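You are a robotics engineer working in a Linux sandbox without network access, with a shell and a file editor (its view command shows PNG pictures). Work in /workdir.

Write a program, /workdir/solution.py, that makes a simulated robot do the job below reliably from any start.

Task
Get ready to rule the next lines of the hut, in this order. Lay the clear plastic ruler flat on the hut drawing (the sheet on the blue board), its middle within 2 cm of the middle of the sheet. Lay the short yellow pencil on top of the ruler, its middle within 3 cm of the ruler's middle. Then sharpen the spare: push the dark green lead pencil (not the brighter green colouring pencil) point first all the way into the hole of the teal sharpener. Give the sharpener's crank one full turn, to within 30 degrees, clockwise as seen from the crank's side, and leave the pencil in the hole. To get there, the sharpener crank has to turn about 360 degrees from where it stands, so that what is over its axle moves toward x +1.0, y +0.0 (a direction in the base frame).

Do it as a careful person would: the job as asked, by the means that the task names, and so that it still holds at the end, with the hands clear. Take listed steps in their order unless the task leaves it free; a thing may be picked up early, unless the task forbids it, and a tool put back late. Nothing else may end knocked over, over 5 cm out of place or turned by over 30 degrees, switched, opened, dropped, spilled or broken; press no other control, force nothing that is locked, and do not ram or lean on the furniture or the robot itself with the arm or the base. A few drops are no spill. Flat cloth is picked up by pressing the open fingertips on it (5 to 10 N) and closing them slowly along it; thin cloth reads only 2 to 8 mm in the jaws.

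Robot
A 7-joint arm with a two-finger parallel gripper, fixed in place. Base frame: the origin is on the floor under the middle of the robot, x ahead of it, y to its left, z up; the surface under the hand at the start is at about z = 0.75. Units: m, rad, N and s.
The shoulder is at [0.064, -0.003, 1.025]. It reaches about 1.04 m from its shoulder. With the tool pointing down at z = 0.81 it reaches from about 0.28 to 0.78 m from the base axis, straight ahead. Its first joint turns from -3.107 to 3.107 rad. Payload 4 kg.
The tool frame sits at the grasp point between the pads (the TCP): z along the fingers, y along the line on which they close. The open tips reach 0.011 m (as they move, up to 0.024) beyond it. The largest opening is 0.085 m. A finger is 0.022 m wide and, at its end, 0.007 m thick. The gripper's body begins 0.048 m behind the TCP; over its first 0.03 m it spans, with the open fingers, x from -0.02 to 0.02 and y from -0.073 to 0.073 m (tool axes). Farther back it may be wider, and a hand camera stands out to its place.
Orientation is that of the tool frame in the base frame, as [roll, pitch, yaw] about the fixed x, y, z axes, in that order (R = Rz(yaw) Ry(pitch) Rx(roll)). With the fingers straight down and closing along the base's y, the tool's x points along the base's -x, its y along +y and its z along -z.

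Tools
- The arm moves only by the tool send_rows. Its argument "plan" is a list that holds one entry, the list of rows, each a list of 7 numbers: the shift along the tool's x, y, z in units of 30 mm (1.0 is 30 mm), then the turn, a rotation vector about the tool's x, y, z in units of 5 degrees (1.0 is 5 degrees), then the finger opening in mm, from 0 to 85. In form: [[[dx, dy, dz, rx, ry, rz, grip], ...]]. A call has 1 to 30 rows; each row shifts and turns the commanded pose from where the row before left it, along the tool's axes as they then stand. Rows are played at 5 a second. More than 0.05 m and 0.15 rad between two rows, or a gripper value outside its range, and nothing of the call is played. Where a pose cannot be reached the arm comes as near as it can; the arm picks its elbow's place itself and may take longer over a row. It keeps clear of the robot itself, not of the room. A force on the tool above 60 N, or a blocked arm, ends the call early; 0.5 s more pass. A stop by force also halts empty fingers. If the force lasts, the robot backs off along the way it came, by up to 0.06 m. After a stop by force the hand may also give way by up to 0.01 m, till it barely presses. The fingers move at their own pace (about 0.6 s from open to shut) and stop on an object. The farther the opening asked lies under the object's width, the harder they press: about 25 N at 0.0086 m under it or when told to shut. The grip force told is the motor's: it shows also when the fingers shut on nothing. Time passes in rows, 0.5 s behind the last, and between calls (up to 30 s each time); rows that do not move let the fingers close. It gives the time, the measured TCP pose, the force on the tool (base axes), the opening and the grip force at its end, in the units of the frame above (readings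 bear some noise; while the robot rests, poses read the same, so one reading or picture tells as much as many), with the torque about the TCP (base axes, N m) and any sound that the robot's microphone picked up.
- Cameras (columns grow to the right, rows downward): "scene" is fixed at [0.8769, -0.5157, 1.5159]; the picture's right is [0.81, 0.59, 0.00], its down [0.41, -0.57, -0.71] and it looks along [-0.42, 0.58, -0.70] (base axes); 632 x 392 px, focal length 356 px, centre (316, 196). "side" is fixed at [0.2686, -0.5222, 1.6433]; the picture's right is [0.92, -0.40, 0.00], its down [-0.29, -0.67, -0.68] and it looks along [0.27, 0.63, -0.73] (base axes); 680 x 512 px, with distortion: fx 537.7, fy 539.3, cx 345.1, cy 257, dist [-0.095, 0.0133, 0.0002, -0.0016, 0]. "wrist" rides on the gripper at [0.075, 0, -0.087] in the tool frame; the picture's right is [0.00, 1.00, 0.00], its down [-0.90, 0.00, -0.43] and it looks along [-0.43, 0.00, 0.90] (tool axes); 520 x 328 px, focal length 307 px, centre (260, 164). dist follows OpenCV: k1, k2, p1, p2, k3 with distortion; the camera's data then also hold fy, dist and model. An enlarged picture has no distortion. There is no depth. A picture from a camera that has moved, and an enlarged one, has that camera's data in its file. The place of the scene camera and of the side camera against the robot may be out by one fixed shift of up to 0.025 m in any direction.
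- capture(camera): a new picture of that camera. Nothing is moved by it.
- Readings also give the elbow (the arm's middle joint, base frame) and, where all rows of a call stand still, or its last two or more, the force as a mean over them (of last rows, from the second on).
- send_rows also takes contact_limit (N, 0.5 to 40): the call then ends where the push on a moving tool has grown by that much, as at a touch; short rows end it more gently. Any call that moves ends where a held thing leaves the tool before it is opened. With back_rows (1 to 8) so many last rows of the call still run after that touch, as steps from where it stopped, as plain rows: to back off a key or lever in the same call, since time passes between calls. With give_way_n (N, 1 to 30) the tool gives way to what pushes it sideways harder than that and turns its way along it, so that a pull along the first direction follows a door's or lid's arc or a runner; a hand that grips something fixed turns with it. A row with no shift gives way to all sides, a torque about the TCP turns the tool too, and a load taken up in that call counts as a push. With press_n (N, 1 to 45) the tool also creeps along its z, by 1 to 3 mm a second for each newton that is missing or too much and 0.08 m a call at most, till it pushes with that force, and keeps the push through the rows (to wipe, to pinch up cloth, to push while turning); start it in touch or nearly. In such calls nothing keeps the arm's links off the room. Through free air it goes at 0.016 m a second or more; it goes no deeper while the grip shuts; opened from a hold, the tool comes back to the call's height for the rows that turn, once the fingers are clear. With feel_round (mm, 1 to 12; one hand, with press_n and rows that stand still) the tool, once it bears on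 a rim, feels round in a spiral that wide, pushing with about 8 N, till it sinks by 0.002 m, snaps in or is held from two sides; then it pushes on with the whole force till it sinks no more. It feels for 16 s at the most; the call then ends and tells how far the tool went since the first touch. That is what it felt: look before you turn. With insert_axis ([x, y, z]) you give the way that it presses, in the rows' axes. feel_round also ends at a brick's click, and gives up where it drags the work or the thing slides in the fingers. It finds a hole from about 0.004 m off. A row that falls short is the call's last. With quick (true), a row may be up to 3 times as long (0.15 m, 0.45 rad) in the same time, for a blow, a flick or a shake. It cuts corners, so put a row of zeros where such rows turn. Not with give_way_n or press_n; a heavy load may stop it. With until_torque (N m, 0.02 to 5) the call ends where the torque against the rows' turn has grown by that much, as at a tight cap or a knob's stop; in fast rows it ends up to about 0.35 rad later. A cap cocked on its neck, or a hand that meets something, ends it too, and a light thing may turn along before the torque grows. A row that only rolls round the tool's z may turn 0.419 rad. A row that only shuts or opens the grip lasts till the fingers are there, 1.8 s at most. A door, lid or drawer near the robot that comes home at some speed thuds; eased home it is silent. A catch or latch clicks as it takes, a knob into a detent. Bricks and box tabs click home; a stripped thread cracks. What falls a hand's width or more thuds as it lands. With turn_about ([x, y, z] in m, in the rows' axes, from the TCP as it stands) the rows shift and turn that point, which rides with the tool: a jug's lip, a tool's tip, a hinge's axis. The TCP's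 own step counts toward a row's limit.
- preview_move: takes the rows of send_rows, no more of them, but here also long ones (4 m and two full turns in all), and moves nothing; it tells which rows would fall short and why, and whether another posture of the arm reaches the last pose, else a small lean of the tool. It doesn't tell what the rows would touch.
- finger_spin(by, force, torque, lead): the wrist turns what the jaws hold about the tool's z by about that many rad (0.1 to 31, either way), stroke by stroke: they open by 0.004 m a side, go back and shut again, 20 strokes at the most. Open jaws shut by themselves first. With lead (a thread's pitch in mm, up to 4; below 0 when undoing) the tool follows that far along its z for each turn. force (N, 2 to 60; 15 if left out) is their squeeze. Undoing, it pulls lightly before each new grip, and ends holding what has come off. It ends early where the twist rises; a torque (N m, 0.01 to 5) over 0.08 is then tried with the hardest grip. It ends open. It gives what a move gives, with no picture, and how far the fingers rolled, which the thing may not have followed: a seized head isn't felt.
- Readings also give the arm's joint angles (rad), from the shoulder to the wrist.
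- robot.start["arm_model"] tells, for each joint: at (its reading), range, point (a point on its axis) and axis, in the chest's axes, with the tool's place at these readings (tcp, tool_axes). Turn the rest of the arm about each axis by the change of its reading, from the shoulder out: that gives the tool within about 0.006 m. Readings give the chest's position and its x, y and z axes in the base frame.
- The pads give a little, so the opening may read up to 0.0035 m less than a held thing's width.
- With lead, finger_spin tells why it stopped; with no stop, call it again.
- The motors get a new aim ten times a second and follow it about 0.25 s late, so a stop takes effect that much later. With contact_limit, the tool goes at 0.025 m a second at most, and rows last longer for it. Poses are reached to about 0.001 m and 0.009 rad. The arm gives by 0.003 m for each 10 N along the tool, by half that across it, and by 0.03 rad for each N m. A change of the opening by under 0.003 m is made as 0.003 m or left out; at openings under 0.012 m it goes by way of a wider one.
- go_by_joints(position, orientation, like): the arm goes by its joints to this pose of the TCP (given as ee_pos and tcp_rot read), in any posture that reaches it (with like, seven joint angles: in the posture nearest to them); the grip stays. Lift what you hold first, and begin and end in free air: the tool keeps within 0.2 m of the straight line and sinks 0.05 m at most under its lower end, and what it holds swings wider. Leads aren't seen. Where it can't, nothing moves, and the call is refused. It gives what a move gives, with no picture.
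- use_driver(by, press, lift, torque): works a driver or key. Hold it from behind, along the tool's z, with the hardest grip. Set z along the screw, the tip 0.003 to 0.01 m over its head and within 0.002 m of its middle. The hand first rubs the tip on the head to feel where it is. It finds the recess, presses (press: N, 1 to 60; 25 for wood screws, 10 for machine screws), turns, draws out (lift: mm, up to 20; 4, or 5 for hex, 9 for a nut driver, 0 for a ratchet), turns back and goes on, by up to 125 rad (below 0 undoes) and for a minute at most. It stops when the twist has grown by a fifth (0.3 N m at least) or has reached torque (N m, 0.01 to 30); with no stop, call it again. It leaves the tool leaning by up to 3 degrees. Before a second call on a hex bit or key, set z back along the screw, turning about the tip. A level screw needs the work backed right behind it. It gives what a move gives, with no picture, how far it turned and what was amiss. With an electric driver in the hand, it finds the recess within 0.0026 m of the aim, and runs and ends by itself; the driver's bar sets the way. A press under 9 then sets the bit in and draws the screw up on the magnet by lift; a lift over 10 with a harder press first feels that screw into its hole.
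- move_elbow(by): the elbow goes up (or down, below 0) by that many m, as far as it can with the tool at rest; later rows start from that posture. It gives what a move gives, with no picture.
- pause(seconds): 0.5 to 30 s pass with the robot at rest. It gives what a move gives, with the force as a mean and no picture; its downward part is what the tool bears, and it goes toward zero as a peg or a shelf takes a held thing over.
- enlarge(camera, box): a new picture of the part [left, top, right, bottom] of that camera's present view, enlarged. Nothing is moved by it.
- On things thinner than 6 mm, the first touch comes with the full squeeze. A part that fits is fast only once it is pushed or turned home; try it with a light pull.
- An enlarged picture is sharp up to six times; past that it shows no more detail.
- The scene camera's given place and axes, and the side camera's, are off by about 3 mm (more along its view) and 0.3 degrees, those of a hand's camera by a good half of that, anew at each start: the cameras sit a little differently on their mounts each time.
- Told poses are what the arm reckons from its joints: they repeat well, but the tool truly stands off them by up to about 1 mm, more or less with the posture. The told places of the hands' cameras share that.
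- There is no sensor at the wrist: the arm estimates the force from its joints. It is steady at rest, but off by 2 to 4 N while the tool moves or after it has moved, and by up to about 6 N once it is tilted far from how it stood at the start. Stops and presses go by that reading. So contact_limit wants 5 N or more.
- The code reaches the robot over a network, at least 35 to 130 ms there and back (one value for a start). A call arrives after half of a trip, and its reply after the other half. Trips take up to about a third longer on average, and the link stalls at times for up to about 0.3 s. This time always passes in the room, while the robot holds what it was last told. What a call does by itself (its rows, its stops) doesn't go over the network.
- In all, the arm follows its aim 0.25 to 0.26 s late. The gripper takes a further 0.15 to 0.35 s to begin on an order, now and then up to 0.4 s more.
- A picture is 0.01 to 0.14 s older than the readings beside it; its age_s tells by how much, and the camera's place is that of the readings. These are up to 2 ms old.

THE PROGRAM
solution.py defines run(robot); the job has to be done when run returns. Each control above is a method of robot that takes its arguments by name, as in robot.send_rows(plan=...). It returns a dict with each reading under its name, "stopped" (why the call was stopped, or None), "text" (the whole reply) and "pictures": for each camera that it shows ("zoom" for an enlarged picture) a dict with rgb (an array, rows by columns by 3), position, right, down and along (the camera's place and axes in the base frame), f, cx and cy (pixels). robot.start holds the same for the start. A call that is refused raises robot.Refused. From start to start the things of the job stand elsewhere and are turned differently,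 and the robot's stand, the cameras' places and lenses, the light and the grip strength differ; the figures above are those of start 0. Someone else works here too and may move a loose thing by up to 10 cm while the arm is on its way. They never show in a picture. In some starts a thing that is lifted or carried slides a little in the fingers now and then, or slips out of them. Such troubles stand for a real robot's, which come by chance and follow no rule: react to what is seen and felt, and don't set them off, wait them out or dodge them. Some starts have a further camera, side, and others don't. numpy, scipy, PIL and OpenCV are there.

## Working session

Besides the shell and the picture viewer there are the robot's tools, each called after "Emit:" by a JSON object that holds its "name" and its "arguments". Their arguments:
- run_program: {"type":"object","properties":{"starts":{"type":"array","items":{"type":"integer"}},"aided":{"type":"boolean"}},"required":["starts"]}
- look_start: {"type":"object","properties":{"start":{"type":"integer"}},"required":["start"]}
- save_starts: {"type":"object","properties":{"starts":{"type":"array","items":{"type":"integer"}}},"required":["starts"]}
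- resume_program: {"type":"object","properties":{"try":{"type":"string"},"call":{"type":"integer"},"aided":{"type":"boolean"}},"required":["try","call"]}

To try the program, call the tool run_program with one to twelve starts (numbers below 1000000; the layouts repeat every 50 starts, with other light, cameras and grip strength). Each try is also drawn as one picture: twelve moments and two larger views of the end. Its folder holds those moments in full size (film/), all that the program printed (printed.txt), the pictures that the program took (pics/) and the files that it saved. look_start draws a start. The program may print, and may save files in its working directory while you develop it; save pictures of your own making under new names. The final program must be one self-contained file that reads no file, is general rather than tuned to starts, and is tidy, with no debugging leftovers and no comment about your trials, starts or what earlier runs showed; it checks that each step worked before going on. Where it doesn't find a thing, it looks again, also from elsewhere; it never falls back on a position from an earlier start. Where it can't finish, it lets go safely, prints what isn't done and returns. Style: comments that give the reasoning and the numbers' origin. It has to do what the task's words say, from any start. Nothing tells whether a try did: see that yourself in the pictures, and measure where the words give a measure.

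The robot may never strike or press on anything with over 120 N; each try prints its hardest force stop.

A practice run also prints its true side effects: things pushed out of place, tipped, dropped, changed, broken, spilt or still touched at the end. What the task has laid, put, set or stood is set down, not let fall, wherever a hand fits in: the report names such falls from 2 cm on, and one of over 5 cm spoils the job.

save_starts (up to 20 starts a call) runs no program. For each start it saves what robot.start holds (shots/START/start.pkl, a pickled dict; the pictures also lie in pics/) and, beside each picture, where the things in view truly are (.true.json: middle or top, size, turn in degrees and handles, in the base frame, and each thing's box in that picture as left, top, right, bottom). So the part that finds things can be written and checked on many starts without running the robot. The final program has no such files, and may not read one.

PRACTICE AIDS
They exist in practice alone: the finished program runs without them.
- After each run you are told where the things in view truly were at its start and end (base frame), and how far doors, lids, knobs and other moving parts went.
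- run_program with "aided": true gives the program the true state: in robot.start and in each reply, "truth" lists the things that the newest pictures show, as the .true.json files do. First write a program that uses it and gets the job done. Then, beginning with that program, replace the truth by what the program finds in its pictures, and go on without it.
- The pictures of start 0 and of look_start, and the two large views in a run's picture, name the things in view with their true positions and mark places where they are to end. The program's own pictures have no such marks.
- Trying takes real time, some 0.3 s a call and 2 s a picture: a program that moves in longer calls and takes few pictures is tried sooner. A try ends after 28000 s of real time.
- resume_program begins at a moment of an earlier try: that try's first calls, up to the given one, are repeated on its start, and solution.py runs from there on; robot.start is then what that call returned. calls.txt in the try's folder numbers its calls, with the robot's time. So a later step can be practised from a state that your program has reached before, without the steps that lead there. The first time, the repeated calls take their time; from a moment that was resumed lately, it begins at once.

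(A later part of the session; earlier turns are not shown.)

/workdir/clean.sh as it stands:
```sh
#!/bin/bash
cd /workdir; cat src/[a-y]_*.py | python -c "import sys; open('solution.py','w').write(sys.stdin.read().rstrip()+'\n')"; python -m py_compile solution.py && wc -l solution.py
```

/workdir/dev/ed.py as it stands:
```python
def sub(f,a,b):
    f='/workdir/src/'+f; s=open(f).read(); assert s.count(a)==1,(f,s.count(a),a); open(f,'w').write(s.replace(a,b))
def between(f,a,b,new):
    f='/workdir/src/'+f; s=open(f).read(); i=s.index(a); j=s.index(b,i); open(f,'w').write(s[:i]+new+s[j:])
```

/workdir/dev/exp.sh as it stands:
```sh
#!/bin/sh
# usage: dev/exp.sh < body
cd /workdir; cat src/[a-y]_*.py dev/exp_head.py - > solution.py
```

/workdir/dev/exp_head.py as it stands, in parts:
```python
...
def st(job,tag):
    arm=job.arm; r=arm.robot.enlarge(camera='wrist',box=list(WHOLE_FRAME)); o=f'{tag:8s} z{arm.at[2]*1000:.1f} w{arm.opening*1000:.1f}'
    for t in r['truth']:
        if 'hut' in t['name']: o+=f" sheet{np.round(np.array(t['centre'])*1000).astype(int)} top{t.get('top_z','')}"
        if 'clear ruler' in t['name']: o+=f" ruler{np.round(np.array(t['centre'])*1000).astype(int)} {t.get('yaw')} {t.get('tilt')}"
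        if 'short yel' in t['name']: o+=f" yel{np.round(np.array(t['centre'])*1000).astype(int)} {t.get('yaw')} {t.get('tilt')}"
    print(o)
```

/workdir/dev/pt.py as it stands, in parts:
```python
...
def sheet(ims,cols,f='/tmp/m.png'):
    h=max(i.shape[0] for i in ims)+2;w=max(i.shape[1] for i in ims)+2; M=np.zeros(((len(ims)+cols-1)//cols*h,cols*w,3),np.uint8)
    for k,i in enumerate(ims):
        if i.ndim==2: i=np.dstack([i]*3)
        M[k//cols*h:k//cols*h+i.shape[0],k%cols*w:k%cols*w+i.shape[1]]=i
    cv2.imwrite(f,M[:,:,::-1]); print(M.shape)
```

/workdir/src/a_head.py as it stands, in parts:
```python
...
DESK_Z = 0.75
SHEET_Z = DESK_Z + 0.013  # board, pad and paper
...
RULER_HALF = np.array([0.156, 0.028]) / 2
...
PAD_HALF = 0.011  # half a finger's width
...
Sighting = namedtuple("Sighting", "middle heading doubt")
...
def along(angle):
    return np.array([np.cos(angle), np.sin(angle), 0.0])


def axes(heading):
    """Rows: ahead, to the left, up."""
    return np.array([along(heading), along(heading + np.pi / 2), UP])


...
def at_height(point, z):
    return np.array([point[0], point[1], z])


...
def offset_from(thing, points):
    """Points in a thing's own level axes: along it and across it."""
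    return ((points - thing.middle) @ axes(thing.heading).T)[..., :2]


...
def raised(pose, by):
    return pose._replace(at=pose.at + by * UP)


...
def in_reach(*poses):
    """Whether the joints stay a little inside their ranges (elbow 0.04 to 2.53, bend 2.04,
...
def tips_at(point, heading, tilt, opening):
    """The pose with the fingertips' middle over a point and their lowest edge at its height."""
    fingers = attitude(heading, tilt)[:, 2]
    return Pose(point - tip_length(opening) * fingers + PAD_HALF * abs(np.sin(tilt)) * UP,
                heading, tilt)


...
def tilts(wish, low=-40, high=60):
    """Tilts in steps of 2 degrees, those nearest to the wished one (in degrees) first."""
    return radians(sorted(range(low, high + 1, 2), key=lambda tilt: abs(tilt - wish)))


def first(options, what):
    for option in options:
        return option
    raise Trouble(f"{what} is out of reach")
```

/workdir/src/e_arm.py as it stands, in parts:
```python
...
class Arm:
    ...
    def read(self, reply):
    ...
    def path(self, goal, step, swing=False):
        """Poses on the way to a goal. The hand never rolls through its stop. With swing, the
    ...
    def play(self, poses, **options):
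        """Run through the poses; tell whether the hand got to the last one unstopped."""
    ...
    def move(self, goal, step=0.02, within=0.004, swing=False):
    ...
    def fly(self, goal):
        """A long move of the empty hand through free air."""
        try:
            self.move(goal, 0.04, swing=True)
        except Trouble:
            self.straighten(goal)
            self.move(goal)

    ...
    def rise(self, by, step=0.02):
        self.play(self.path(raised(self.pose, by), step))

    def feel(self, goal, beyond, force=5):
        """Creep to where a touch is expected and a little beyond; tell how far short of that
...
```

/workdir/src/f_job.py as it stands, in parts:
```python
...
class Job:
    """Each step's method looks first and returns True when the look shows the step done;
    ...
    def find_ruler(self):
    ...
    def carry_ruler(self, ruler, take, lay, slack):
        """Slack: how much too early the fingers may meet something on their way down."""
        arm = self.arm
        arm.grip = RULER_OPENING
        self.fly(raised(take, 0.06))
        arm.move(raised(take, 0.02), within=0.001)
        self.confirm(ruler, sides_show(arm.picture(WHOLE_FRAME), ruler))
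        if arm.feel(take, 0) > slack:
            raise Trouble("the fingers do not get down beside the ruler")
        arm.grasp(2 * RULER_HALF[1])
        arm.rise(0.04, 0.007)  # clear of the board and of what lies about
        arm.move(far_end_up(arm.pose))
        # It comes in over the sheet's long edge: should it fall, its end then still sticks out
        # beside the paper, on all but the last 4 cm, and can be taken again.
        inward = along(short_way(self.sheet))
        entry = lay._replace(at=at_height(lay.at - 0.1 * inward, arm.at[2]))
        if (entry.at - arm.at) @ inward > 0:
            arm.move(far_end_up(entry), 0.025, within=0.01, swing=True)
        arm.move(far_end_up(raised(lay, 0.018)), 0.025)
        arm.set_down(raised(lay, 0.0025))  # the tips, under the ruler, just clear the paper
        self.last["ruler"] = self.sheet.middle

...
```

```bash
cd /workdir && grep "= find ruler\|TROUBLE\|= find sheet" runs/072_start651/log.txt | cut -c1-100 | head -12; grep -o "Sighting(middle=array(\[0.2.*" runs/072_start651/log.txt runs/061_start501/log.txt | cut -c1-140; grep -A9 "slide_ruler" runs/072_start651/log.txt | grep "press" | cut -c1-75 | head -20; grep -B7 -A3 "slipped" runs/072_start655/log.txt | cut -c1-150
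```

```text
= find sheet [0.607  0.5497 0.763 ] 90.0 doubt 0.19
= find ruler [0.2668 0.1601 0.751 ] 0.5 doubt 0.68
= find ruler [0.3763 0.1862 0.751 ] -0.0 doubt 0.56
= find ruler [0.4194 0.1928 0.751 ] 0.5 doubt 0.57
= find ruler [0.4452 0.2174 0.751 ] 1.0 doubt 0.56
= find ruler [0.4308 0.2708 0.751 ] 1.0 doubt 0.56
= find ruler [0.3942 0.2912 0.751 ] 0.5 doubt 0.56
= find ruler [0.2725 0.2909 0.751 ] 1.0 doubt 0.62
= find ruler [0.2368 0.2917 0.751 ] 1.5 doubt 0.72
= find ruler [0.608  0.5487 0.764 ] 1.5 doubt 0.59
= find sheet [0.6041 0.5499 0.763 ] 90.1 doubt 0.19
= find ruler [0.608  0.5472 0.764 ] 0.5 doubt 0.40
runs/072_start651/log.txt:Sighting(middle=array([0.2076, 0.0006, 0.75  ]), heading=np.float64(0.0030966997146607434), doubt=0))
runs/061_start501/log.txt:Sighting(middle=array([0.2044, 0.0014, 0.75  ]), heading=np.float64(0.006605625152587891), doubt=0))
  38 62s send 2 press=7 [0.2825 0.1604 0.7753] F [-3  0  6] w 7.5 q [ 0.7  
  39 66s send 14 press=7 [0.4082 0.1934 0.7752] F [-4  1  5] w 7.2 q [ 0.6 
  47 78s send 2 press=7 [0.3907 0.186  0.7754] F [-2 -1  7] w 8.1 q [ 0.6  
  48 79s send 5 press=7 [0.4403 0.1951 0.7753] F [-1  1  6] w 8.1 q [ 0.5  
  56 92s send 2 press=7 [0.435  0.1944 0.7751] F [-2  1  7] w 8.8 q [ 0.5  
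  57 94s send 5 press=7 [0.4655 0.2255 0.7753] F [-3  1  6] w 8.1 q [ 0.6  
  65 106s send 2 press=7 [0.4602 0.2183 0.7751] F [-2  1  7] w 8.5 q [ 0.5 
  66 108s send 7 press=7 [0.4441 0.2796 0.7752] F [-1 -1  7] w 8.8 q [ 0.7 
  74 121s send 2 press=7 [0.4463 0.2715 0.7754] F [-3  0  7] w 8.8 q [ 0.6 
  75 122s send 5 press=7 [0.4041 0.2968 0.7754] F [1 0 4] w 8.8 q [ 0.8  0.
  83 135s send 2 press=7 [0.4096 0.2923 0.7753] F [-3 -1  6] w 8.1 q [ 0.7 
  84 138s send 14 press=7 [0.2777 0.2921 0.7753] F [ 3 -1  6] w 8.1 q [ 1. 
  92 151s send 2 press=7 [0.3107 0.2932 0.7753] F [-3  0  7] w 7.5 q [ 0.9 
  93 152s send 4 press=7 [0.2726 0.2945 0.7754] F [1 1 9] w 7.5 q [ 1.   0.
  128 208s send 12 conta=5 [ 0.6021 -0.3082  0.7995] F [-1 -2 -2] w 30.4 q [-0.5  1.  -0.   1.1  0.   1.1 -1.1] 
= feel -1.6
  129 210s send 1 [ 0.6023 -0.3082  0.7997] F [ 0 -2 -1] w 13.7 q [-0.5  1.  -0.   1.1  0.   1.1 -1.1] 
  130 212s send 8 [ 0.5726 -0.308   0.815 ] F [ 4  1 -5] w 14.0 q [-0.6  0.9 -0.   1.2  0.   1.  -1.1] 
  131 214s send 8 [ 0.5659 -0.308   0.8496] F [ 1  0 -8] w 14.0 q [-0.6  0.8 -0.   1.2  0.   1.1 -1.1] 
  132 217s send 8 [ 0.5988 -0.3083  0.8843] F [-3  5  6] w 11.5 q [-0.5  0.9 -0.   1.   0.   1.2 -1.1] 
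  133 219s send 8 [ 0.6293 -0.3102  0.8691] F [ 3  0 -1] w 7.9 q [-0.5  0.9 -0.   0.9  0.   1.2 -1.1] stopped in row 6: the held thing left the tool; 
TROUBLE it slipped out of the fingers
* let_go
  134 220s send 1 [ 0.6292 -0.309   0.8665] F [ 0  1 -3] w 16.0 q [-0.5  0.9 -0.   0.9  0.   1.2 -1.1] 
  135 222s send 4 [ 0.6287 -0.3087  0.8924] F [ 0  1 -3] w 16.0 q [-0.5  0.9 -0.   0.9  0.   1.3 -1.1] 
```

```bash
cd /workdir && cat > /tmp/body.py <<'E'
def nudge(job, ruler, target):
    arm=job.arm
    offset=offset_from(ruler,target); k=np.argmax(np.abs(offset))
    way=np.sign(offset[k])*axes(ruler.heading)[k]
    half=[PAD_HALF,0.007][k]
    behind=at_height(ruler.middle-(RULER_HALF[k]+half+0.008)*way,SHEET_Z)
    def poses(tilt):
        # the lowest edge, not the middle, meets the ruler
        p=tips_at(behind+(PAD_HALF*along(ruler.heading) if k and tilt else 0),ruler.heading,tilt,0.0)
        return p,p._replace(at=p.at+(abs(offset[k])+0.008)*way)
    down,end=first((p for p in map(poses,tilts(0,0,44)) if in_reach(*p,raised(p[0],0.04))),'ruler')
    arm.grip=0.0
    job.fly(raised(down,0.04)); arm.move(raised(down,0.008),0.008,within=0.001)
    early=arm.feel(down,0.004); st(job,f' touch{early*1000:.1f} tilt{np.degrees(down.tilt):.0f}')
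    z=arm.at[2]+GAP
    arm.move(down._replace(at=at_height(down.at,z+0.002)),0.005,within=0.001)
    arm.move(down._replace(at=at_height(down.at,z)),0.005,within=0.0003)
    arm.play(arm.path(end._replace(at=at_height(end.at,z)),0.003)); st(job,' pushed')
    arm.rise(0.03,0.007)
def run(robot):
    job=Job(robot); arm=job.arm
    job.edge=Sighting(np.array([0.2,0,DESK_Z]),0,0); job.clutter=np.zeros((0,3))
    job.sheet=Sighting(at_height(SHEET,SHEET_Z),radians(90),0); job.last['ruler']=job.sheet.middle
    for d in ([0.025,0],[0,0],[-0.025,0],[0,0],[0,0.035],[0,0],[0,-0.035],[0,0]):
        ruler=job.find_ruler(); print('to',d)
        nudge(job,ruler,job.sheet.middle+np.r_[d,0]); job.last['ruler']=job.sheet.middle+np.r_[d,0]
    job.find_ruler(); st(job,'end')
E
sed "s/SHEET,/[0.6555,0.5505],/g; s/GAP/0.0008/g;" /tmp/body.py | dev/exp.sh
```

```text
(no output)
```

Emit:
{"name": "resume_program", "arguments": {"try": "066_start634", "call": 60, "aided": true}}

```text
start 634: the program crashed; ended at 128 s after 16 calls; force stops 0; side effects: none; picture: runs/073_start634/film.png
truly, at the start (base frame, m): clear ruler middle [0.305, 0.256, 0.751], turned 0.0 degrees; green writing pad top [0.66, 0.548, 0.763], turned -90.0 degrees; short yellow pencil middle [0.458, 0.746, 0.754], turned -90.0 degrees; green soft lead pencil middle [0.437, 0.239, 0.754], turned 85.0 degrees; hole of the pencil sharpener top [0.65, -0.146, 0.824], turned -90.0 degrees; sharpener crank middle [0.65, -0.197, 0.8], turned to 0.0 degrees (shut 0.0, open 360.0); long set square middle [0.599, -0.016, 0.751], turned -86.0 degrees; shavings drawer middle [0.65, -0.136, 0.768], slid to 0.0 (shut 0.0, open 0.05); even-sided set square middle [0.683, 0.114, 0.751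], turned -86.0 degrees; white eraser middle [0.58, 0.295, 0.756], turned -65.0 degrees
truly, at the end (base frame, m): clear ruler middle [0.686, 0.554, 0.764], turned -8.0 degrees; green writing pad top [0.663, 0.548, 0.763], turned -90.0 degrees; short yellow pencil middle [0.458, 0.746, 0.754], turned -90.0 degrees; green soft lead pencil middle [0.437, 0.239, 0.754], turned 85.0 degrees; hole of the pencil sharpener top [0.65, -0.146, 0.824], turned -90.0 degrees; sharpener crank middle [0.65, -0.197, 0.8], turned to 0.0 degrees (shut 0.0, open 360.0); green writing pad middle [0.663, 0.548, 0.761], turned 93.0 degrees; drawing of the hut middle [0.689, 0.547, 0.763], its own corners [[0.789, 0.395, 0.763], [0.799, 0.692, 0.761], [0.59, 0.699, 0.763], [0.579, 0.402, 0.763]], 100% lying open; blue lap board middle [0.668, 0.549, 0.755], turned 91.0 degrees; white eraser middle [0.58, 0.295, 0.756], turned -65.0 degrees; protractor middle [0.686, 0.247, 0.751], turned -98.0 degrees; lamp shade middle [0.684, 0.592, 1.272], turned to -0.0 degrees (shut -50.0, open 50.0); blank sheet of paper middle [0.915, 0.52, 0.75], its own corners [[0.806, 0.666, 0.75], [0.814, 0.369, 0.75], [1.024, 0.374, 0.75], [1.016, 0.671, 0.75]], 100% lying open; red coloured pencil middle [0.785, 0.169, 0.758], turned 89.0 degrees; even-sided set square middle [0.683, 0.114, 0.751], turned -86.0 degrees; orange coloured pencil middle [0.804, 0.162, 0.758], turned 90.0 degrees
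truly, parts that move: sharpener crank turns from 0 (shut) to 360 (open) degrees: 0 at the start, 0 to 0 on the way, 0 at the end; shavings drawer slides from 0 (shut) to 50 (open) mm: 0 at the start, 0 to 0 on the way, 0 at the end; ink pad lid turns from 0 (shut) to 170 (open) degrees: 170 at the start, 170 to 170 on the way, 170 at the end; lamp shade turns from -50 (shut) to 50 (open) degrees: -0 at the start, -0 to -0 on the way, -0 at the end
to [0.025, 0]
 touch-1.8 tilt12 z787.0 w0.0 ruler[655 551 764] -1.0 0 yel[458 746 754] -90.0 0 sheet[656 550 763] top0.764
 pushed  z788.6 w0.0 ruler[685 552 764] -6.0 0 yel[458 746 754] -90.0 0 sheet[689 547 763] top0.763
to [0, 0]
Traceback (most recent call last):
  File "solution.py", line 1481, in run
    nudge(job,ruler,job.sheet.middle+np.r_[d,0]); job.last['ruler']=job.sheet.middle+np.r_[d,0]
    ~~~~~^^^^^^^^^^^^^^^^^^^^^^^^^^^^^^^^^^^^^^^
  File "solution.py", line 1466, in nudge
    down,end=first((p for p in map(poses,tilts(0,0,44)) if in_reach(*p,raised(p[0],0.04))),'ruler')
             ~~~~~^^^^^^^^^^^^^^^^^^^^^^^^^^^^^^^^^^^^^^^^^^^^^^^^^^^^^^^^^^^^^^^^^^^^^^^^^^^^^^^^^
  File "solution.py", line 156, in first
    raise Trouble(f"{what} is out of reach")
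<run_path>.Trouble: ruler is out of reach
```

```bash
cd /workdir && python - <<'E'
s=open('/tmp/body.py').read()
s=s.replace("early=arm.feel(down,0.004); st(job,f' touch{early*1000:.1f} tilt{np.degrees(down.tilt):.0f}')\n    z=arm.at[2]+GAP","z=down.at[2]+GAP; print(' tilt',round(np.degrees(down.tilt)),'z',z)")
s=s.replace("for d in ([0.025,0],[0,0],[-0.025,0],[0,0],[0,0.035],[0,0],[0,-0.035],[0,0]):","for d in ([0,0.035],[0,0],[0,-0.035],[0,0],[0.025,0]):")
open('/tmp/body.py','w').write(s)
E
sed "s/SHEET,/[0.6555,0.5505],/g; s/GAP/0.0015/g;" /tmp/body.py | dev/exp.sh
```

```text
(no output)
```

Emit:
{"name": "resume_program", "arguments": {"try": "066_start634", "call": 60, "aided": true}}

```text
start 634: the program ran to its end; ended at 203 s after 71 calls; force stops 0; side effects: none; picture: runs/074_start634/film.png
truly, at the start (base frame, m): clear ruler middle [0.305, 0.256, 0.751], turned 0.0 degrees; green writing pad top [0.66, 0.548, 0.763], turned -90.0 degrees; short yellow pencil middle [0.458, 0.746, 0.754], turned -90.0 degrees; green soft lead pencil middle [0.437, 0.239, 0.754], turned 85.0 degrees; hole of the pencil sharpener top [0.65, -0.146, 0.824], turned -90.0 degrees; sharpener crank middle [0.65, -0.197, 0.8], turned to 0.0 degrees (shut 0.0, open 360.0); long set square middle [0.599, -0.016, 0.751], turned -86.0 degrees; shavings drawer middle [0.65, -0.136, 0.768], slid to 0.0 (shut 0.0, open 0.05); even-sided set square middle [0.683, 0.114, 0.751], turned -86.0 degrees; white eraser middle [0.58, 0.295, 0.756], turned -65.0 degrees
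truly, at the end (base frame, m): clear ruler middle [0.659, 0.539, 0.764], turned 3.0 degrees; green writing pad top [0.661, 0.546, 0.763], turned -90.0 degrees; green soft lead pencil middle [0.437, 0.239, 0.754], turned 85.0 degrees; hole of the pencil sharpener top [0.65, -0.146, 0.824], turned -90.0 degrees; sharpener crank middle [0.65, -0.197, 0.8], turned to 0.0 degrees (shut 0.0, open 360.0); drawing of the hut middle [0.66, 0.537, 0.763], its own corners [[0.767, 0.39, 0.763], [0.763, 0.686, 0.763], [0.553, 0.684, 0.763], [0.557, 0.387, 0.763]], 100% lying open; green writing pad middle [0.661, 0.546, 0.761], turned 93.0 degrees; blue lap board middle [0.668, 0.549, 0.755], turned 91.0 degrees; white eraser middle [0.58, 0.295, 0.756], turned -65.0 degrees; protractor middle [0.686, 0.247, 0.751], turned -98.0 degrees; lamp shade middle [0.684, 0.592, 1.272], turned to -0.0 degrees (shut -50.0, open 50.0); blank sheet of paper middle [0.915, 0.52, 0.75], its own corners [[0.806, 0.666, 0.75], [0.814, 0.369, 0.75], [1.024, 0.374, 0.75], [1.016, 0.671, 0.75]], 100% lying open; even-sided set square middle [0.683, 0.114, 0.751], turned -86.0 degrees; red coloured pencil middle [0.785, 0.169, 0.758], turned 89.0 degrees; orange coloured pencil middle [0.804, 0.162, 0.758], turned 90.0 degrees; green coloured pencil middle [0.823, 0.166, 0.758], turned 91.0 degrees
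truly, parts that move: sharpener crank turns from 0 (shut) to 360 (open) degrees: 0 at the start, 0 to 0 on the way, 0 at the end; shavings drawer slides from 0 (shut) to 50 (open) mm: 0 at the start, 0 to 0 on the way, 0 at the end; lamp shade turns from -50 (shut) to 50 (open) degrees: -0 at the start, -0 to -0 on the way, -0 at the end
to [0, 0.035]
 tilt 28 z 0.7908549294192591
 pushed  z791.0 w0.0 ruler[655 568 764] 1.0 0 sheet[656 553 763] top0.766
to [0, 0]
 tilt 38 z 0.7901845343151435
 pushed  z789.5 w0.0 ruler[657 543 764] 4.0 180 sheet[657 541 763] top0.763
to [0, -0.035]
 tilt 30 z 0.7907846096908264
 pushed  z790.9 w0.0 ruler[660 519 764] 4.0 179 sheet[661 531 763] top0.763
to [0, 0]
 tilt 20 z 0.7908148444754441
 pushed  z790.9 w0.0 ruler[660 524 764] 4.0 180 sheet[660 532 763] top0.763
to [0.025, 0]
 tilt 20 z 0.7908148444754441
 pushed  z790.6 w0.0 ruler[659 539 764] 3.0 179 sheet[660 537 763] top0.763
end      z949.2 w85.1 ruler[659 539 764] 3.0 180 sheet[660 537 763] top0.763
```

```bash
cd /workdir && python - <<'E'
s=open('/tmp/body.py').read()
s=s.replace("for d in ([0,0.035],[0,0],[0,-0.035],[0,0],[0.025,0]):","for d in ([0.02,0],[0.04,0],[0.06,0]):")
open('/tmp/body.py','w').write(s)
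E
sed "s/SHEET,/[0.6555,0.5505],/g; s/GAP/0.0013/g;" /tmp/body.py | dev/exp.sh
```

```text
(no output)
```

Emit:
{"name": "resume_program", "arguments": {"try": "066_start634", "call": 60, "aided": true}}

```text
start 634: the program ran to its end; ended at 174 s after 50 calls; force stops 0; side effects: none; picture: runs/075_start634/film.png
truly, at the start (base frame, m): clear ruler middle [0.305, 0.256, 0.751], turned 0.0 degrees; green writing pad top [0.66, 0.548, 0.763], turned -90.0 degrees; short yellow pencil middle [0.458, 0.746, 0.754], turned -90.0 degrees; green soft lead pencil middle [0.437, 0.239, 0.754], turned 85.0 degrees; hole of the pencil sharpener top [0.65, -0.146, 0.824], turned -90.0 degrees; sharpener crank middle [0.65, -0.197, 0.8], turned to 0.0 degrees (shut 0.0, open 360.0); long set square middle [0.599, -0.016, 0.751], turned -86.0 degrees; shavings drawer middle [0.65, -0.136, 0.768], slid to 0.0 (shut 0.0, open 0.05); even-sided set square middle [0.683, 0.114, 0.751], turned -86.0 degrees; white eraser middle [0.58, 0.295, 0.756], turned -65.0 degrees
truly, at the end (base frame, m): clear ruler middle [0.684, 0.522, 0.764], turned 3.0 degrees; green writing pad top [0.66, 0.548, 0.763], turned -90.0 degrees; green soft lead pencil middle [0.437, 0.239, 0.754], turned 85.0 degrees; hole of the pencil sharpener top [0.65, -0.146, 0.824], turned -90.0 degrees; sharpener crank middle [0.65, -0.197, 0.8], turned to 0.0 degrees (shut 0.0, open 360.0); drawing of the hut middle [0.675, 0.522, 0.763], its own corners [[0.785, 0.377, 0.763], [0.775, 0.673, 0.763], [0.566, 0.667, 0.763], [0.575, 0.37, 0.763]], 100% lying open; green writing pad middle [0.66, 0.548, 0.761], turned 93.0 degrees; blue lap board middle [0.668,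 0.549, 0.755], turned 91.0 degrees; white eraser middle [0.58, 0.295, 0.756], turned -65.0 degrees; protractor middle [0.686, 0.247, 0.751], turned -98.0 degrees; blank sheet of paper middle [0.915, 0.52, 0.75], its own corners [[0.806, 0.666, 0.75], [0.814, 0.369, 0.75], [1.024, 0.374, 0.75], [1.016, 0.671, 0.75]], 100% lying open; lamp shade middle [0.684, 0.592, 1.272], turned to -0.0 degrees (shut -50.0, open 50.0); red coloured pencil middle [0.785, 0.169, 0.758], turned 89.0 degrees; even-sided set square middle [0.683, 0.114, 0.751], turned -86.0 degrees; orange coloured pencil middle [0.804, 0.162, 0.758], turned 90.0 degrees; green coloured pencil middle [0.823, 0.166, 0.758], turned 91.0 degrees
truly, parts that move: sharpener crank turns from 0 (shut) to 360 (open) degrees: 0 at the start, 0 to 0 on the way, 0 at the end; shavings drawer slides from 0 (shut) to 50 (open) mm: 0 at the start, 0 to 0 on the way, 0 at the end; lamp shade turns from -50 (shut) to 50 (open) degrees: -0 at the start, -0 to -0 on the way, -0 at the end
to [0.02, 0]
 tilt 12 z 0.7900625710166066
 pushed  z791.0 w0.0 ruler[658 521 764] 4.0 0 sheet[661 521 763] top0.763
to [0.04, 0]
 tilt 10 z 0.7898455160266292
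 pushed  z790.3 w0.0 ruler[665 521 764] 3.0 0 sheet[665 521 763] top0.763
to [0.06, 0]
 tilt 12 z 0.7900625710166066
 pushed  z790.3 w0.0 ruler[684 522 764] 3.0 0 sheet[675 522 763] top0.763
end      z946.6 w85.1 ruler[684 522 764] 3.0 1 sheet[675 522 763] top0.763
```

```bash
cd /workdir && python - <<'E'
exec(open('dev/ed.py').read())
sub('f_job.py','raised(lay, 0.0025))  # the tips','raised(lay, 0.003))  # the tips')
E
./clean.sh; awk 'length>100{print FILENAME": "FNR}' solution.py; python -m pyflakes solution.py 2>&1 | head; grep -n -i "start [0-9]\|trial\|debug\|truth\|open(\|pickle\|earlier run" solution.py; cat src/c_see2.py src/d_sharp.py | sed -n 1,300p
```

```text
1426 solution.py
python3.13: No module named pyflakes
# ---------------------------------------------------------------------------- ruler

def light_bars(picture):
    """Short bright lines on the desk: the clear ruler's ends catch the light."""
    plan = picture.plan(DESK_Z + RULER_THICK / 2)
    grey = plan.log.mean(axis=2)
    ridge = narrow(grey, 9)
    found = []
    for patch in plan.patches(ridge > np.maximum(0.15, cv2.dilate(ridge, disc(9)) / 3), 30):
        middle, heading, length, width = measure_stick(plan.points(patch))
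        if 0.017 < length < 0.038 and width < 0.007:
            bar, left, right = (picture.colour(strip(middle, heading, -0.01, 0.01, across))
                                for across in (0, 0.008, -0.008))
            doubt = (abs(length - 2 * RULER_HALF[1]) / 0.008 + np.abs(left - right).max() / 0.3
                     + np.ptp(bar) / 0.5)
            if doubt < 3:
                found.append(Sighting(middle, heading + np.pi / 2, doubt))
    return found


def ruler_hints(pictures):
    """Where to look for the ruler: between two bars that face each other, else at one."""
    bars = [bar for picture in pictures for bar in light_bars(picture)]
    hints = [bar._replace(doubt=3 + bar.doubt) for bar in bars]
    for a, b in combinations(bars, 2):
        way = bearing(b.middle - a.middle)
        askew = max(abs(wrap(bar.heading - way, np.pi)) for bar in (a, b))
        if abs(apart(a.middle, b.middle) - 2 * RULER_HALF[0]) < 0.012 and askew < radians(10):
            hints.append(Sighting((a.middle + b.middle) / 2, way, 1 + (a.doubt + b.doubt) / 4))
    return hints


def rolled(image, rows, columns=0):
    return np.roll(image, (-rows, -columns), (0, 1))


def rims(log, clear, step):
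    """How much a rim along the rows stands out from the ground beyond it, for a clear body
    above it and for one below. Opaque things don't count: they differ from their ground."""
    def pixels(length):
        return max(1, round(length / step))

    run, fine, aside = pixels(0.02) | 1, pixels(0.0008), pixels(0.0055)
    colour = cv2.blur(log, (run, 1))
    grey = cv2.transform(colour, np.full((1, 3), 1 / 3))
    before, after = rolled(grey, -fine), rolled(grey, fine)
    sharp = np.abs(after - before) + np.abs(after + before - 2 * grey)
    sharp = np.log(cv2.blur(sharp, (1, 2 * fine + 1)) + 0.006)  # 0.006: the grain's share
    ground = cv2.blur(sharp, (1, pixels(0.003) | 1))
    change = cv2.absdiff(rolled(colour, aside), rolled(colour, -aside))
    unlike = np.maximum.reduce(cv2.split(change))
    weight = np.clip(2 - unlike / 0.2, 0, 1) * cv2.erode(
        clear, np.ones((2 * aside + 3, run), np.uint8), borderValue=0)
    return [weight * np.clip(sharp - rolled(ground, way * aside), -1, 3) for way in (1, -1)]


def match_ruler(picture, near, reach, headings, step):
    """The best fit of the ruler's outline within reach of a point: score, middle, heading."""
    best = (-np.inf,)
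    for heading in headings:
        plan = Plan(picture, picture.log, near, heading, RULER_HALF + 0.016 + reach, step)
        long, wide = np.round((RULER_HALF - [0.001, 0.0005]) / step).astype(int)
        sides = [rolled(cv2.blur(np.minimum(rim, 1.5), (round(0.135 / step) | 1, 1)), way * wide)
                 for rim, way in zip(rims(plan.log, plan.clear, step), (1, -1))]
        ends = [rolled(rim.T, 0, way * long) for rim, way in
                zip(rims(cv2.transpose(plan.log), cv2.transpose(plan.clear), step), (1, -1))]
        # The weaker side counts most, since any long line makes one side.
        score = 3 * np.minimum(*sides) + (sum(sides) + sum(ends)) / 2
        border = np.round((RULER_HALF + 0.016) / step).astype(int)
        score = score[border[1]:-border[1], border[0]:-border[0]]
        pixel = np.unravel_index(score.argmax(), score.shape)[::-1]
        if score.max() > best[0]:
            best = score.max(), plan.place(border + pixel), heading
    return best


def fit_ruler(picture, near, reach, heading=0.0, spread=np.pi / 2):
    """Search coarsely, then finely. A ruler in full view scores 7 to 9, bare ground under 4."""
    coarse = heading + np.arange(-spread, spread + 1e-6, radians(2.5))
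    _, near, heading = match_ruler(picture, near, reach, coarse, 0.001)
    fine = heading + radians(np.arange(-2, 2.1, 0.5))
    score, middle, heading = match_ruler(picture, near, 0.004, fine, 0.0005)
    return Sighting(middle, heading, 5 / max(score, 1))


def far_end_shows(picture, ruler):
    """Whether a light bar lies across the ruler's far end, to within about 6 mm."""
    end = ruler.middle + RULER_HALF[0] * along(ruler.heading)
    plan = Plan(picture, picture.smooth, end, ruler.heading, (0.016, 0.012), 0.0005)
    ridge = narrow(plan.log.mean(axis=2), 19)[:, 20:-20]
    return np.percentile(ridge.max(axis=1), 15) > 0.15


def sides_show(picture, ruler):
    """Whether the ruler's sides, of which a low look shows a part, fit best where expected."""
    score, middle, _ = match_ruler(picture, ruler.middle, 0.025, [ruler.heading], 0.0005)
    return score > 1.2 and abs(offset_from(ruler, middle)[1]) < 0.004


def realigned(picture, ruler):
    """The ruler moved sideways and turned to where a low look shows its sides, if it does.
    Half of them are hidden by the fingers, so they score only 2.5 to 4."""
    headings = ruler.heading + radians(np.arange(-36, 37, 2))
    score, middle, heading = match_ruler(picture, ruler.middle, 0.025, headings, 0.0005)
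    seen = Sighting(middle, heading, ruler.doubt)
    middle = middle + offset_from(seen, ruler.middle)[0] * along(heading)
    return seen._replace(middle=middle) if score > 2 else ruler


# ---------------------------------------------------------------------------- sheet and desk

def drawing_sheets(picture):
    """White patches with the blue board showing beside them; a blank sheet lies apart from it."""
    plan = picture.plan(SHEET_Z)
    red, green, blue = cv2.split(plan.log)
    board = (blue - red > 0.45) & (blue - green > 0.25) & (plan.clear > 0)
    pale = plan.log.min(axis=2)
    white = (pale > np.percentile(pale[plan.clear > 0], 95) - 0.6).astype(np.uint8)
    white = cv2.morphologyEx(cv2.morphologyEx(white, cv2.MORPH_CLOSE, disc(3)),
                             cv2.MORPH_OPEN, disc(15))
    found = []
    for patch in plan.patches(white > 0, 8000):
        fringe = np.count_nonzero(board & (cv2.dilate(patch.astype(np.uint8), disc(29)) > 0))
        (x, y), sides, turn = cv2.minAreaRect(plan.points(patch)[:, :2].astype(np.float32) * 1000)
        misfit = np.abs(np.sort(sides)[::-1] / 1000 - 2 * SHEET_HALF).max()
        if fringe > 100:
            heading = radians(turn if sides[0] > sides[1] else turn + 90)
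            found.append(Sighting(np.array([x / 1000, y / 1000, SHEET_Z]), heading,
                                  max(misfit / 0.012, 600 / fringe)))
    return found


def desk_edge(pictures):
    """The desk's near edge: the longest line near the robot with pale floor before dark wood.
    The middle is its point nearest to the base, and the heading leads onto the desk."""
    points, ways, eyes = [], [], []
    for picture in pictures:
        plan = picture.plan(DESK_Z)
        grey = cv2.GaussianBlur(np.exp(plan.log.mean(axis=2)), (0, 0), 1.5)
        dx, dy = cv2.Sobel(grey, cv2.CV_32F, 1, 0), cv2.Sobel(grey, cv2.CV_32F, 0, 1)
        steep = np.hypot(dx, dy)
        mask = (steep > 0.7 * grey) & (steep > 0.9 * cv2.dilate(steep, disc(5))) & (plan.clear > 0)
        points.append(plan.points(mask))
        darker = -np.c_[dx[mask], dy[mask]] / steep[mask, None]
        ways.append(darker @ axes(bearing(plan.steps[0]))[:2])
        eyes.append(np.tile(picture.eye, (len(points[-1]), 1)))
    points, ways, eyes = np.vstack(points), np.vstack(ways), np.vstack(eyes)
    best = (0,)
    for heading in radians(np.arange(-90, 90, 0.5)):
        facing = ways @ along(heading) > np.cos(radians(12))
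        votes, bins = np.histogram(points[facing] @ along(heading), 70, (0.12, 0.47))
        votes = votes[1:] + votes[:-1]
        if votes.max() > best[0]:
            best = votes.max(), heading, bins[votes.argmax() + 1], facing
    if best[0] < 300:
        return None
    _, heading, distance, facing = best
    on_line = facing & (np.abs(points @ along(heading) - distance) < 0.008)
    # From over the floor the desk's side shows, and its lower edge would be taken for the top.
    from_above = on_line & (eyes @ along(heading) > distance)
    chosen = points[from_above if from_above.sum() > 200 else on_line, :2].astype(np.float32)
    dx, dy, x, y = cv2.fitLine(chosen * 1000, cv2.DIST_HUBER, 0, 0.01, 0.01).ravel()
    heading += wrap(np.arctan2(dy, dx) + np.pi / 2 - heading, np.pi)
    distance = np.array([x, y, 0]) / 1000 @ along(heading)
    return Sighting(at_height(distance * along(heading), DESK_Z), heading, 0)


def outlines(picture):
    """Points on the outlines of whatever lies on the desk; its grain is fainter than this."""
    plan = picture.plan(DESK_Z + PENCIL_RADIUS)
    steps = cv2.morphologyEx(cv2.GaussianBlur(plan.log, (0, 0), 1), cv2.MORPH_GRADIENT, disc(3))
    whole = cv2.erode(plan.clear, disc(25)) > 0  # well away from the fingers' own outline
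    return plan.points((steps.max(axis=2) > 0.2) & whole)


# ---------------------------------------------------------------------------- sharpener

def ring(back, radius):
    angles = radians(np.arange(0, 360, 5))
    return np.c_[np.full(72, -back), radius * np.cos(angles), radius * np.sin(angles)]


# Hulls in the sharpener's axes (x out of the hole, from the middle of the metal disc), sized
# from its outline in pictures: a drum with 3 mm chamfers on a box, and the disc itself.
SHARPENER_BODY = np.vstack([
    ring(0.0056, 0.0306), ring(0.0086, 0.0336), ring(0.0765, 0.0336), ring(0.0795, 0.0306),
    list(product((-0.0078, -0.0773), (-0.0337, 0.0337), [DESK_Z - HOLE_Z]))])
SHARPENER_DISC = np.vstack([ring(0, 0.0197), ring(0.0014, 0.0208)])
SHARPENER_MIDDLE_BACK = 0.043
COMPASS = np.array([along(angle)[:2] for angle in radians(np.arange(0, 360, 7.5))]).T


def teal(picture):
    """The limit goes with the body's own hue, so no colour cast turns pale things teal."""
    red, green, blue = cv2.split(cv2.GaussianBlur(picture.rgb, (0, 0), 0.7))
    level = green + blue + 30
    hue = (np.minimum(green, blue) - red) / level * (np.abs(green - blue) < 0.12 * level)
    mask = hue > max(0.3 * np.percentile(hue, 97), 0.04)
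    return cv2.morphologyEx(mask.astype(np.uint8), cv2.MORPH_OPEN, np.ones((3, 3), np.uint8))


def teal_things(picture):
    """Teal patches; from above, the sharpener covers about 60 square centimetres."""
    plan = picture.plan(HOLE_Z - 0.01)
    red, green, blue = cv2.split(plan.log)
    found = []
    for patch in plan.patches((np.minimum(green, blue) - red > 0.3)
                              & (np.abs(green - blue) < 0.2), 1000):
        whole = plan.clear[cv2.dilate(patch.astype(np.uint8), disc(7)) > 0].all()
        doubt = abs(np.log(patch.sum() / 6000)) / 0.5 + (0 if whole else 1)
        found.append(Sighting(plan.points(patch).mean(axis=0), 0.0, doubt))
    return found


def extent(pixels):
    """How far a shape reaches in 48 directions: this ignores notches and glare within it."""
    return (pixels @ COMPASS).max(axis=0)


def teal_extents(picture):
    """The extents of the largest teal patch and of the holes in it."""
    contours, links = cv2.findContours(teal(picture), cv2.RETR_CCOMP, cv2.CHAIN_APPROX_NONE)
    if not contours:
        raise Trouble("the sharpener is not in the picture")
    areas = [cv2.contourArea(contour) for contour in contours]
    body = int(np.argmax(areas))
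    holes = [extent(contour[:, 0]) for contour, link, area in zip(contours, links[0], areas)
             if link[3] == body and area > 500]
    return extent(contours[body][:, 0]), holes


def fit_sharpener(pictures, middle, heading):
    """Fit the hulls to the pictures. Views from opposite sides disagree by twice the error in
    the camera's given place, so that error is fitted too. Returns the disc and the error."""
    seen = [teal_extents(picture) for picture in pictures]
    start = at_height(middle + SHARPENER_MIDDLE_BACK * along(heading), HOLE_Z)

    def unpack(x):
        return start + np.r_[x[:2], 0] / 1000, heading + radians(x[2]), x[3:] / 1000

    def misses(x):
        place, way, error = unpack(x)
        parts = [x[3:]]  # the mount is out by 2 mm or so: hold the error near that
        for picture, (body, holes) in zip(pictures, seen):
            origin = place - picture.turn @ error
            parts.append(extent(picture.project(origin + SHARPENER_BODY @ axes(way))) - body)
            if (picture.eye - start) @ along(heading) > 0.05:
                rim = extent(picture.project(origin + SHARPENER_DISC @ axes(way)))
                parts.append(min([rim - hole for hole in holes] + [np.full(48, 30.0)], key=norm))
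        return np.concatenate(parts)

    fit = least_squares(misses, np.zeros(6), loss="soft_l1", max_nfev=60)
    place, way, error = unpack(fit.x)
    worst = np.median(np.abs(fit.fun[3:]).reshape(-1, 48), axis=1).max()
    return Sighting(place, way, worst / 2.5), error  # a good fit misses by about a pixel


def crank_point(sharpener, angle, back, radius=CRANK_RADIUS):
    """The angle counts from hanging straight down, clockwise as seen from the crank's side:
    looking along the heading, that takes the lowest point to the left first."""
    offset = [-back, radius * np.sin(angle), -radius * np.cos(angle)]
    return sharpener.middle + offset @ axes(sharpener.heading)


def crank_angle(picture, sharpener):
    """The angle at which the crank's metal arm and black handle hide the teal body."""
    body = np.zeros_like(picture.clear)
    picture.fill(body, sharpener.middle + SHARPENER_BODY @ axes(sharpener.heading), 1)
    body = cv2.erode(body, disc(9)) & picture.clear
    hidden = body & (1 - teal(picture))
    turned = axes(sharpener.heading)

    def overlap(angle):
        crank = np.zeros_like(body)
        hub, elbow = (crank_point(sharpener, angle, CRANK_ARM_BACK, r) for r in (0, CRANK_RADIUS))
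        end = crank_point(sharpener, angle, HANDLE_BACK + 0.015)
        for ends, radius in (((hub, elbow), 0.005), ((elbow, end), HANDLE_WIDTH / 2)):
            picture.fill(crank, np.vstack([at + ring(0, radius) @ turned for at in ends]), 1)
        crank &= body
        return 2 * np.count_nonzero(crank & hidden) - np.count_nonzero(crank)

    return max(radians(np.arange(-180, 180, 3)), key=overlap)
```

```bash
cd /workdir && python - <<'E'
import ast,re,random
s=open('solution.py').read(); t=ast.parse(s)
names=[n.name for n in ast.walk(t) if isinstance(n,(ast.FunctionDef,ast.ClassDef))]+[x.id for n in t.body if isinstance(n,ast.Assign) for tg in n.targets for x in ast.walk(tg) if isinstance(x,ast.Name)]+[n.attr for n in ast.walk(t) if isinstance(n,ast.Attribute) and isinstance(n.ctx,ast.Store)]
print('unused:',[n for n in set(names) if len(re.findall(r'\b'+n+r'\b',s))<2])
print('triple blank:',len(re.findall(r'\n\n\n\n',s)))
random.seed(20261226); print(random.sample(range(1000,1000000),24))
E
cp solution.py final_candidate.py; cp -r src src_bak_075; md5sum solution.py
```

```text
unused: []
triple blank: 0
[168850, 683169, 740718, 893491, 816745, 846104, 116115, 452259, 315222, 840185, 547124, 679833, 426442, 82424, 214012, 103792, 397739, 925259, 902521, 928677, 632297, 956079, 970735, 820505]
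156a382d224aaf010c9e510201ed4edc  solution.py
```

```bash
cd /workdir && md5sum solution.py final_candidate.py && wc -l solution.py && python3 -c "import ast;ast.parse(open('solution.py').read())" && ls
```

```text
156a382d224aaf010c9e510201ed4edc  solution.py
156a382d224aaf010c9e510201ed4edc  final_candidate.py
1426 solution.py
__pycache__
br.py
clean.sh
dev
final_candidate.py
grid.py
last.sh
lay.py
lg.sh
mk.sh
mont.py
pics
pin.py
runs
seg.sh
shots
solution.py
src
src_bak_022
src_bak_038
src_bak_044
src_bak_060
src_bak_075
start0
summ.py
tri.py
```

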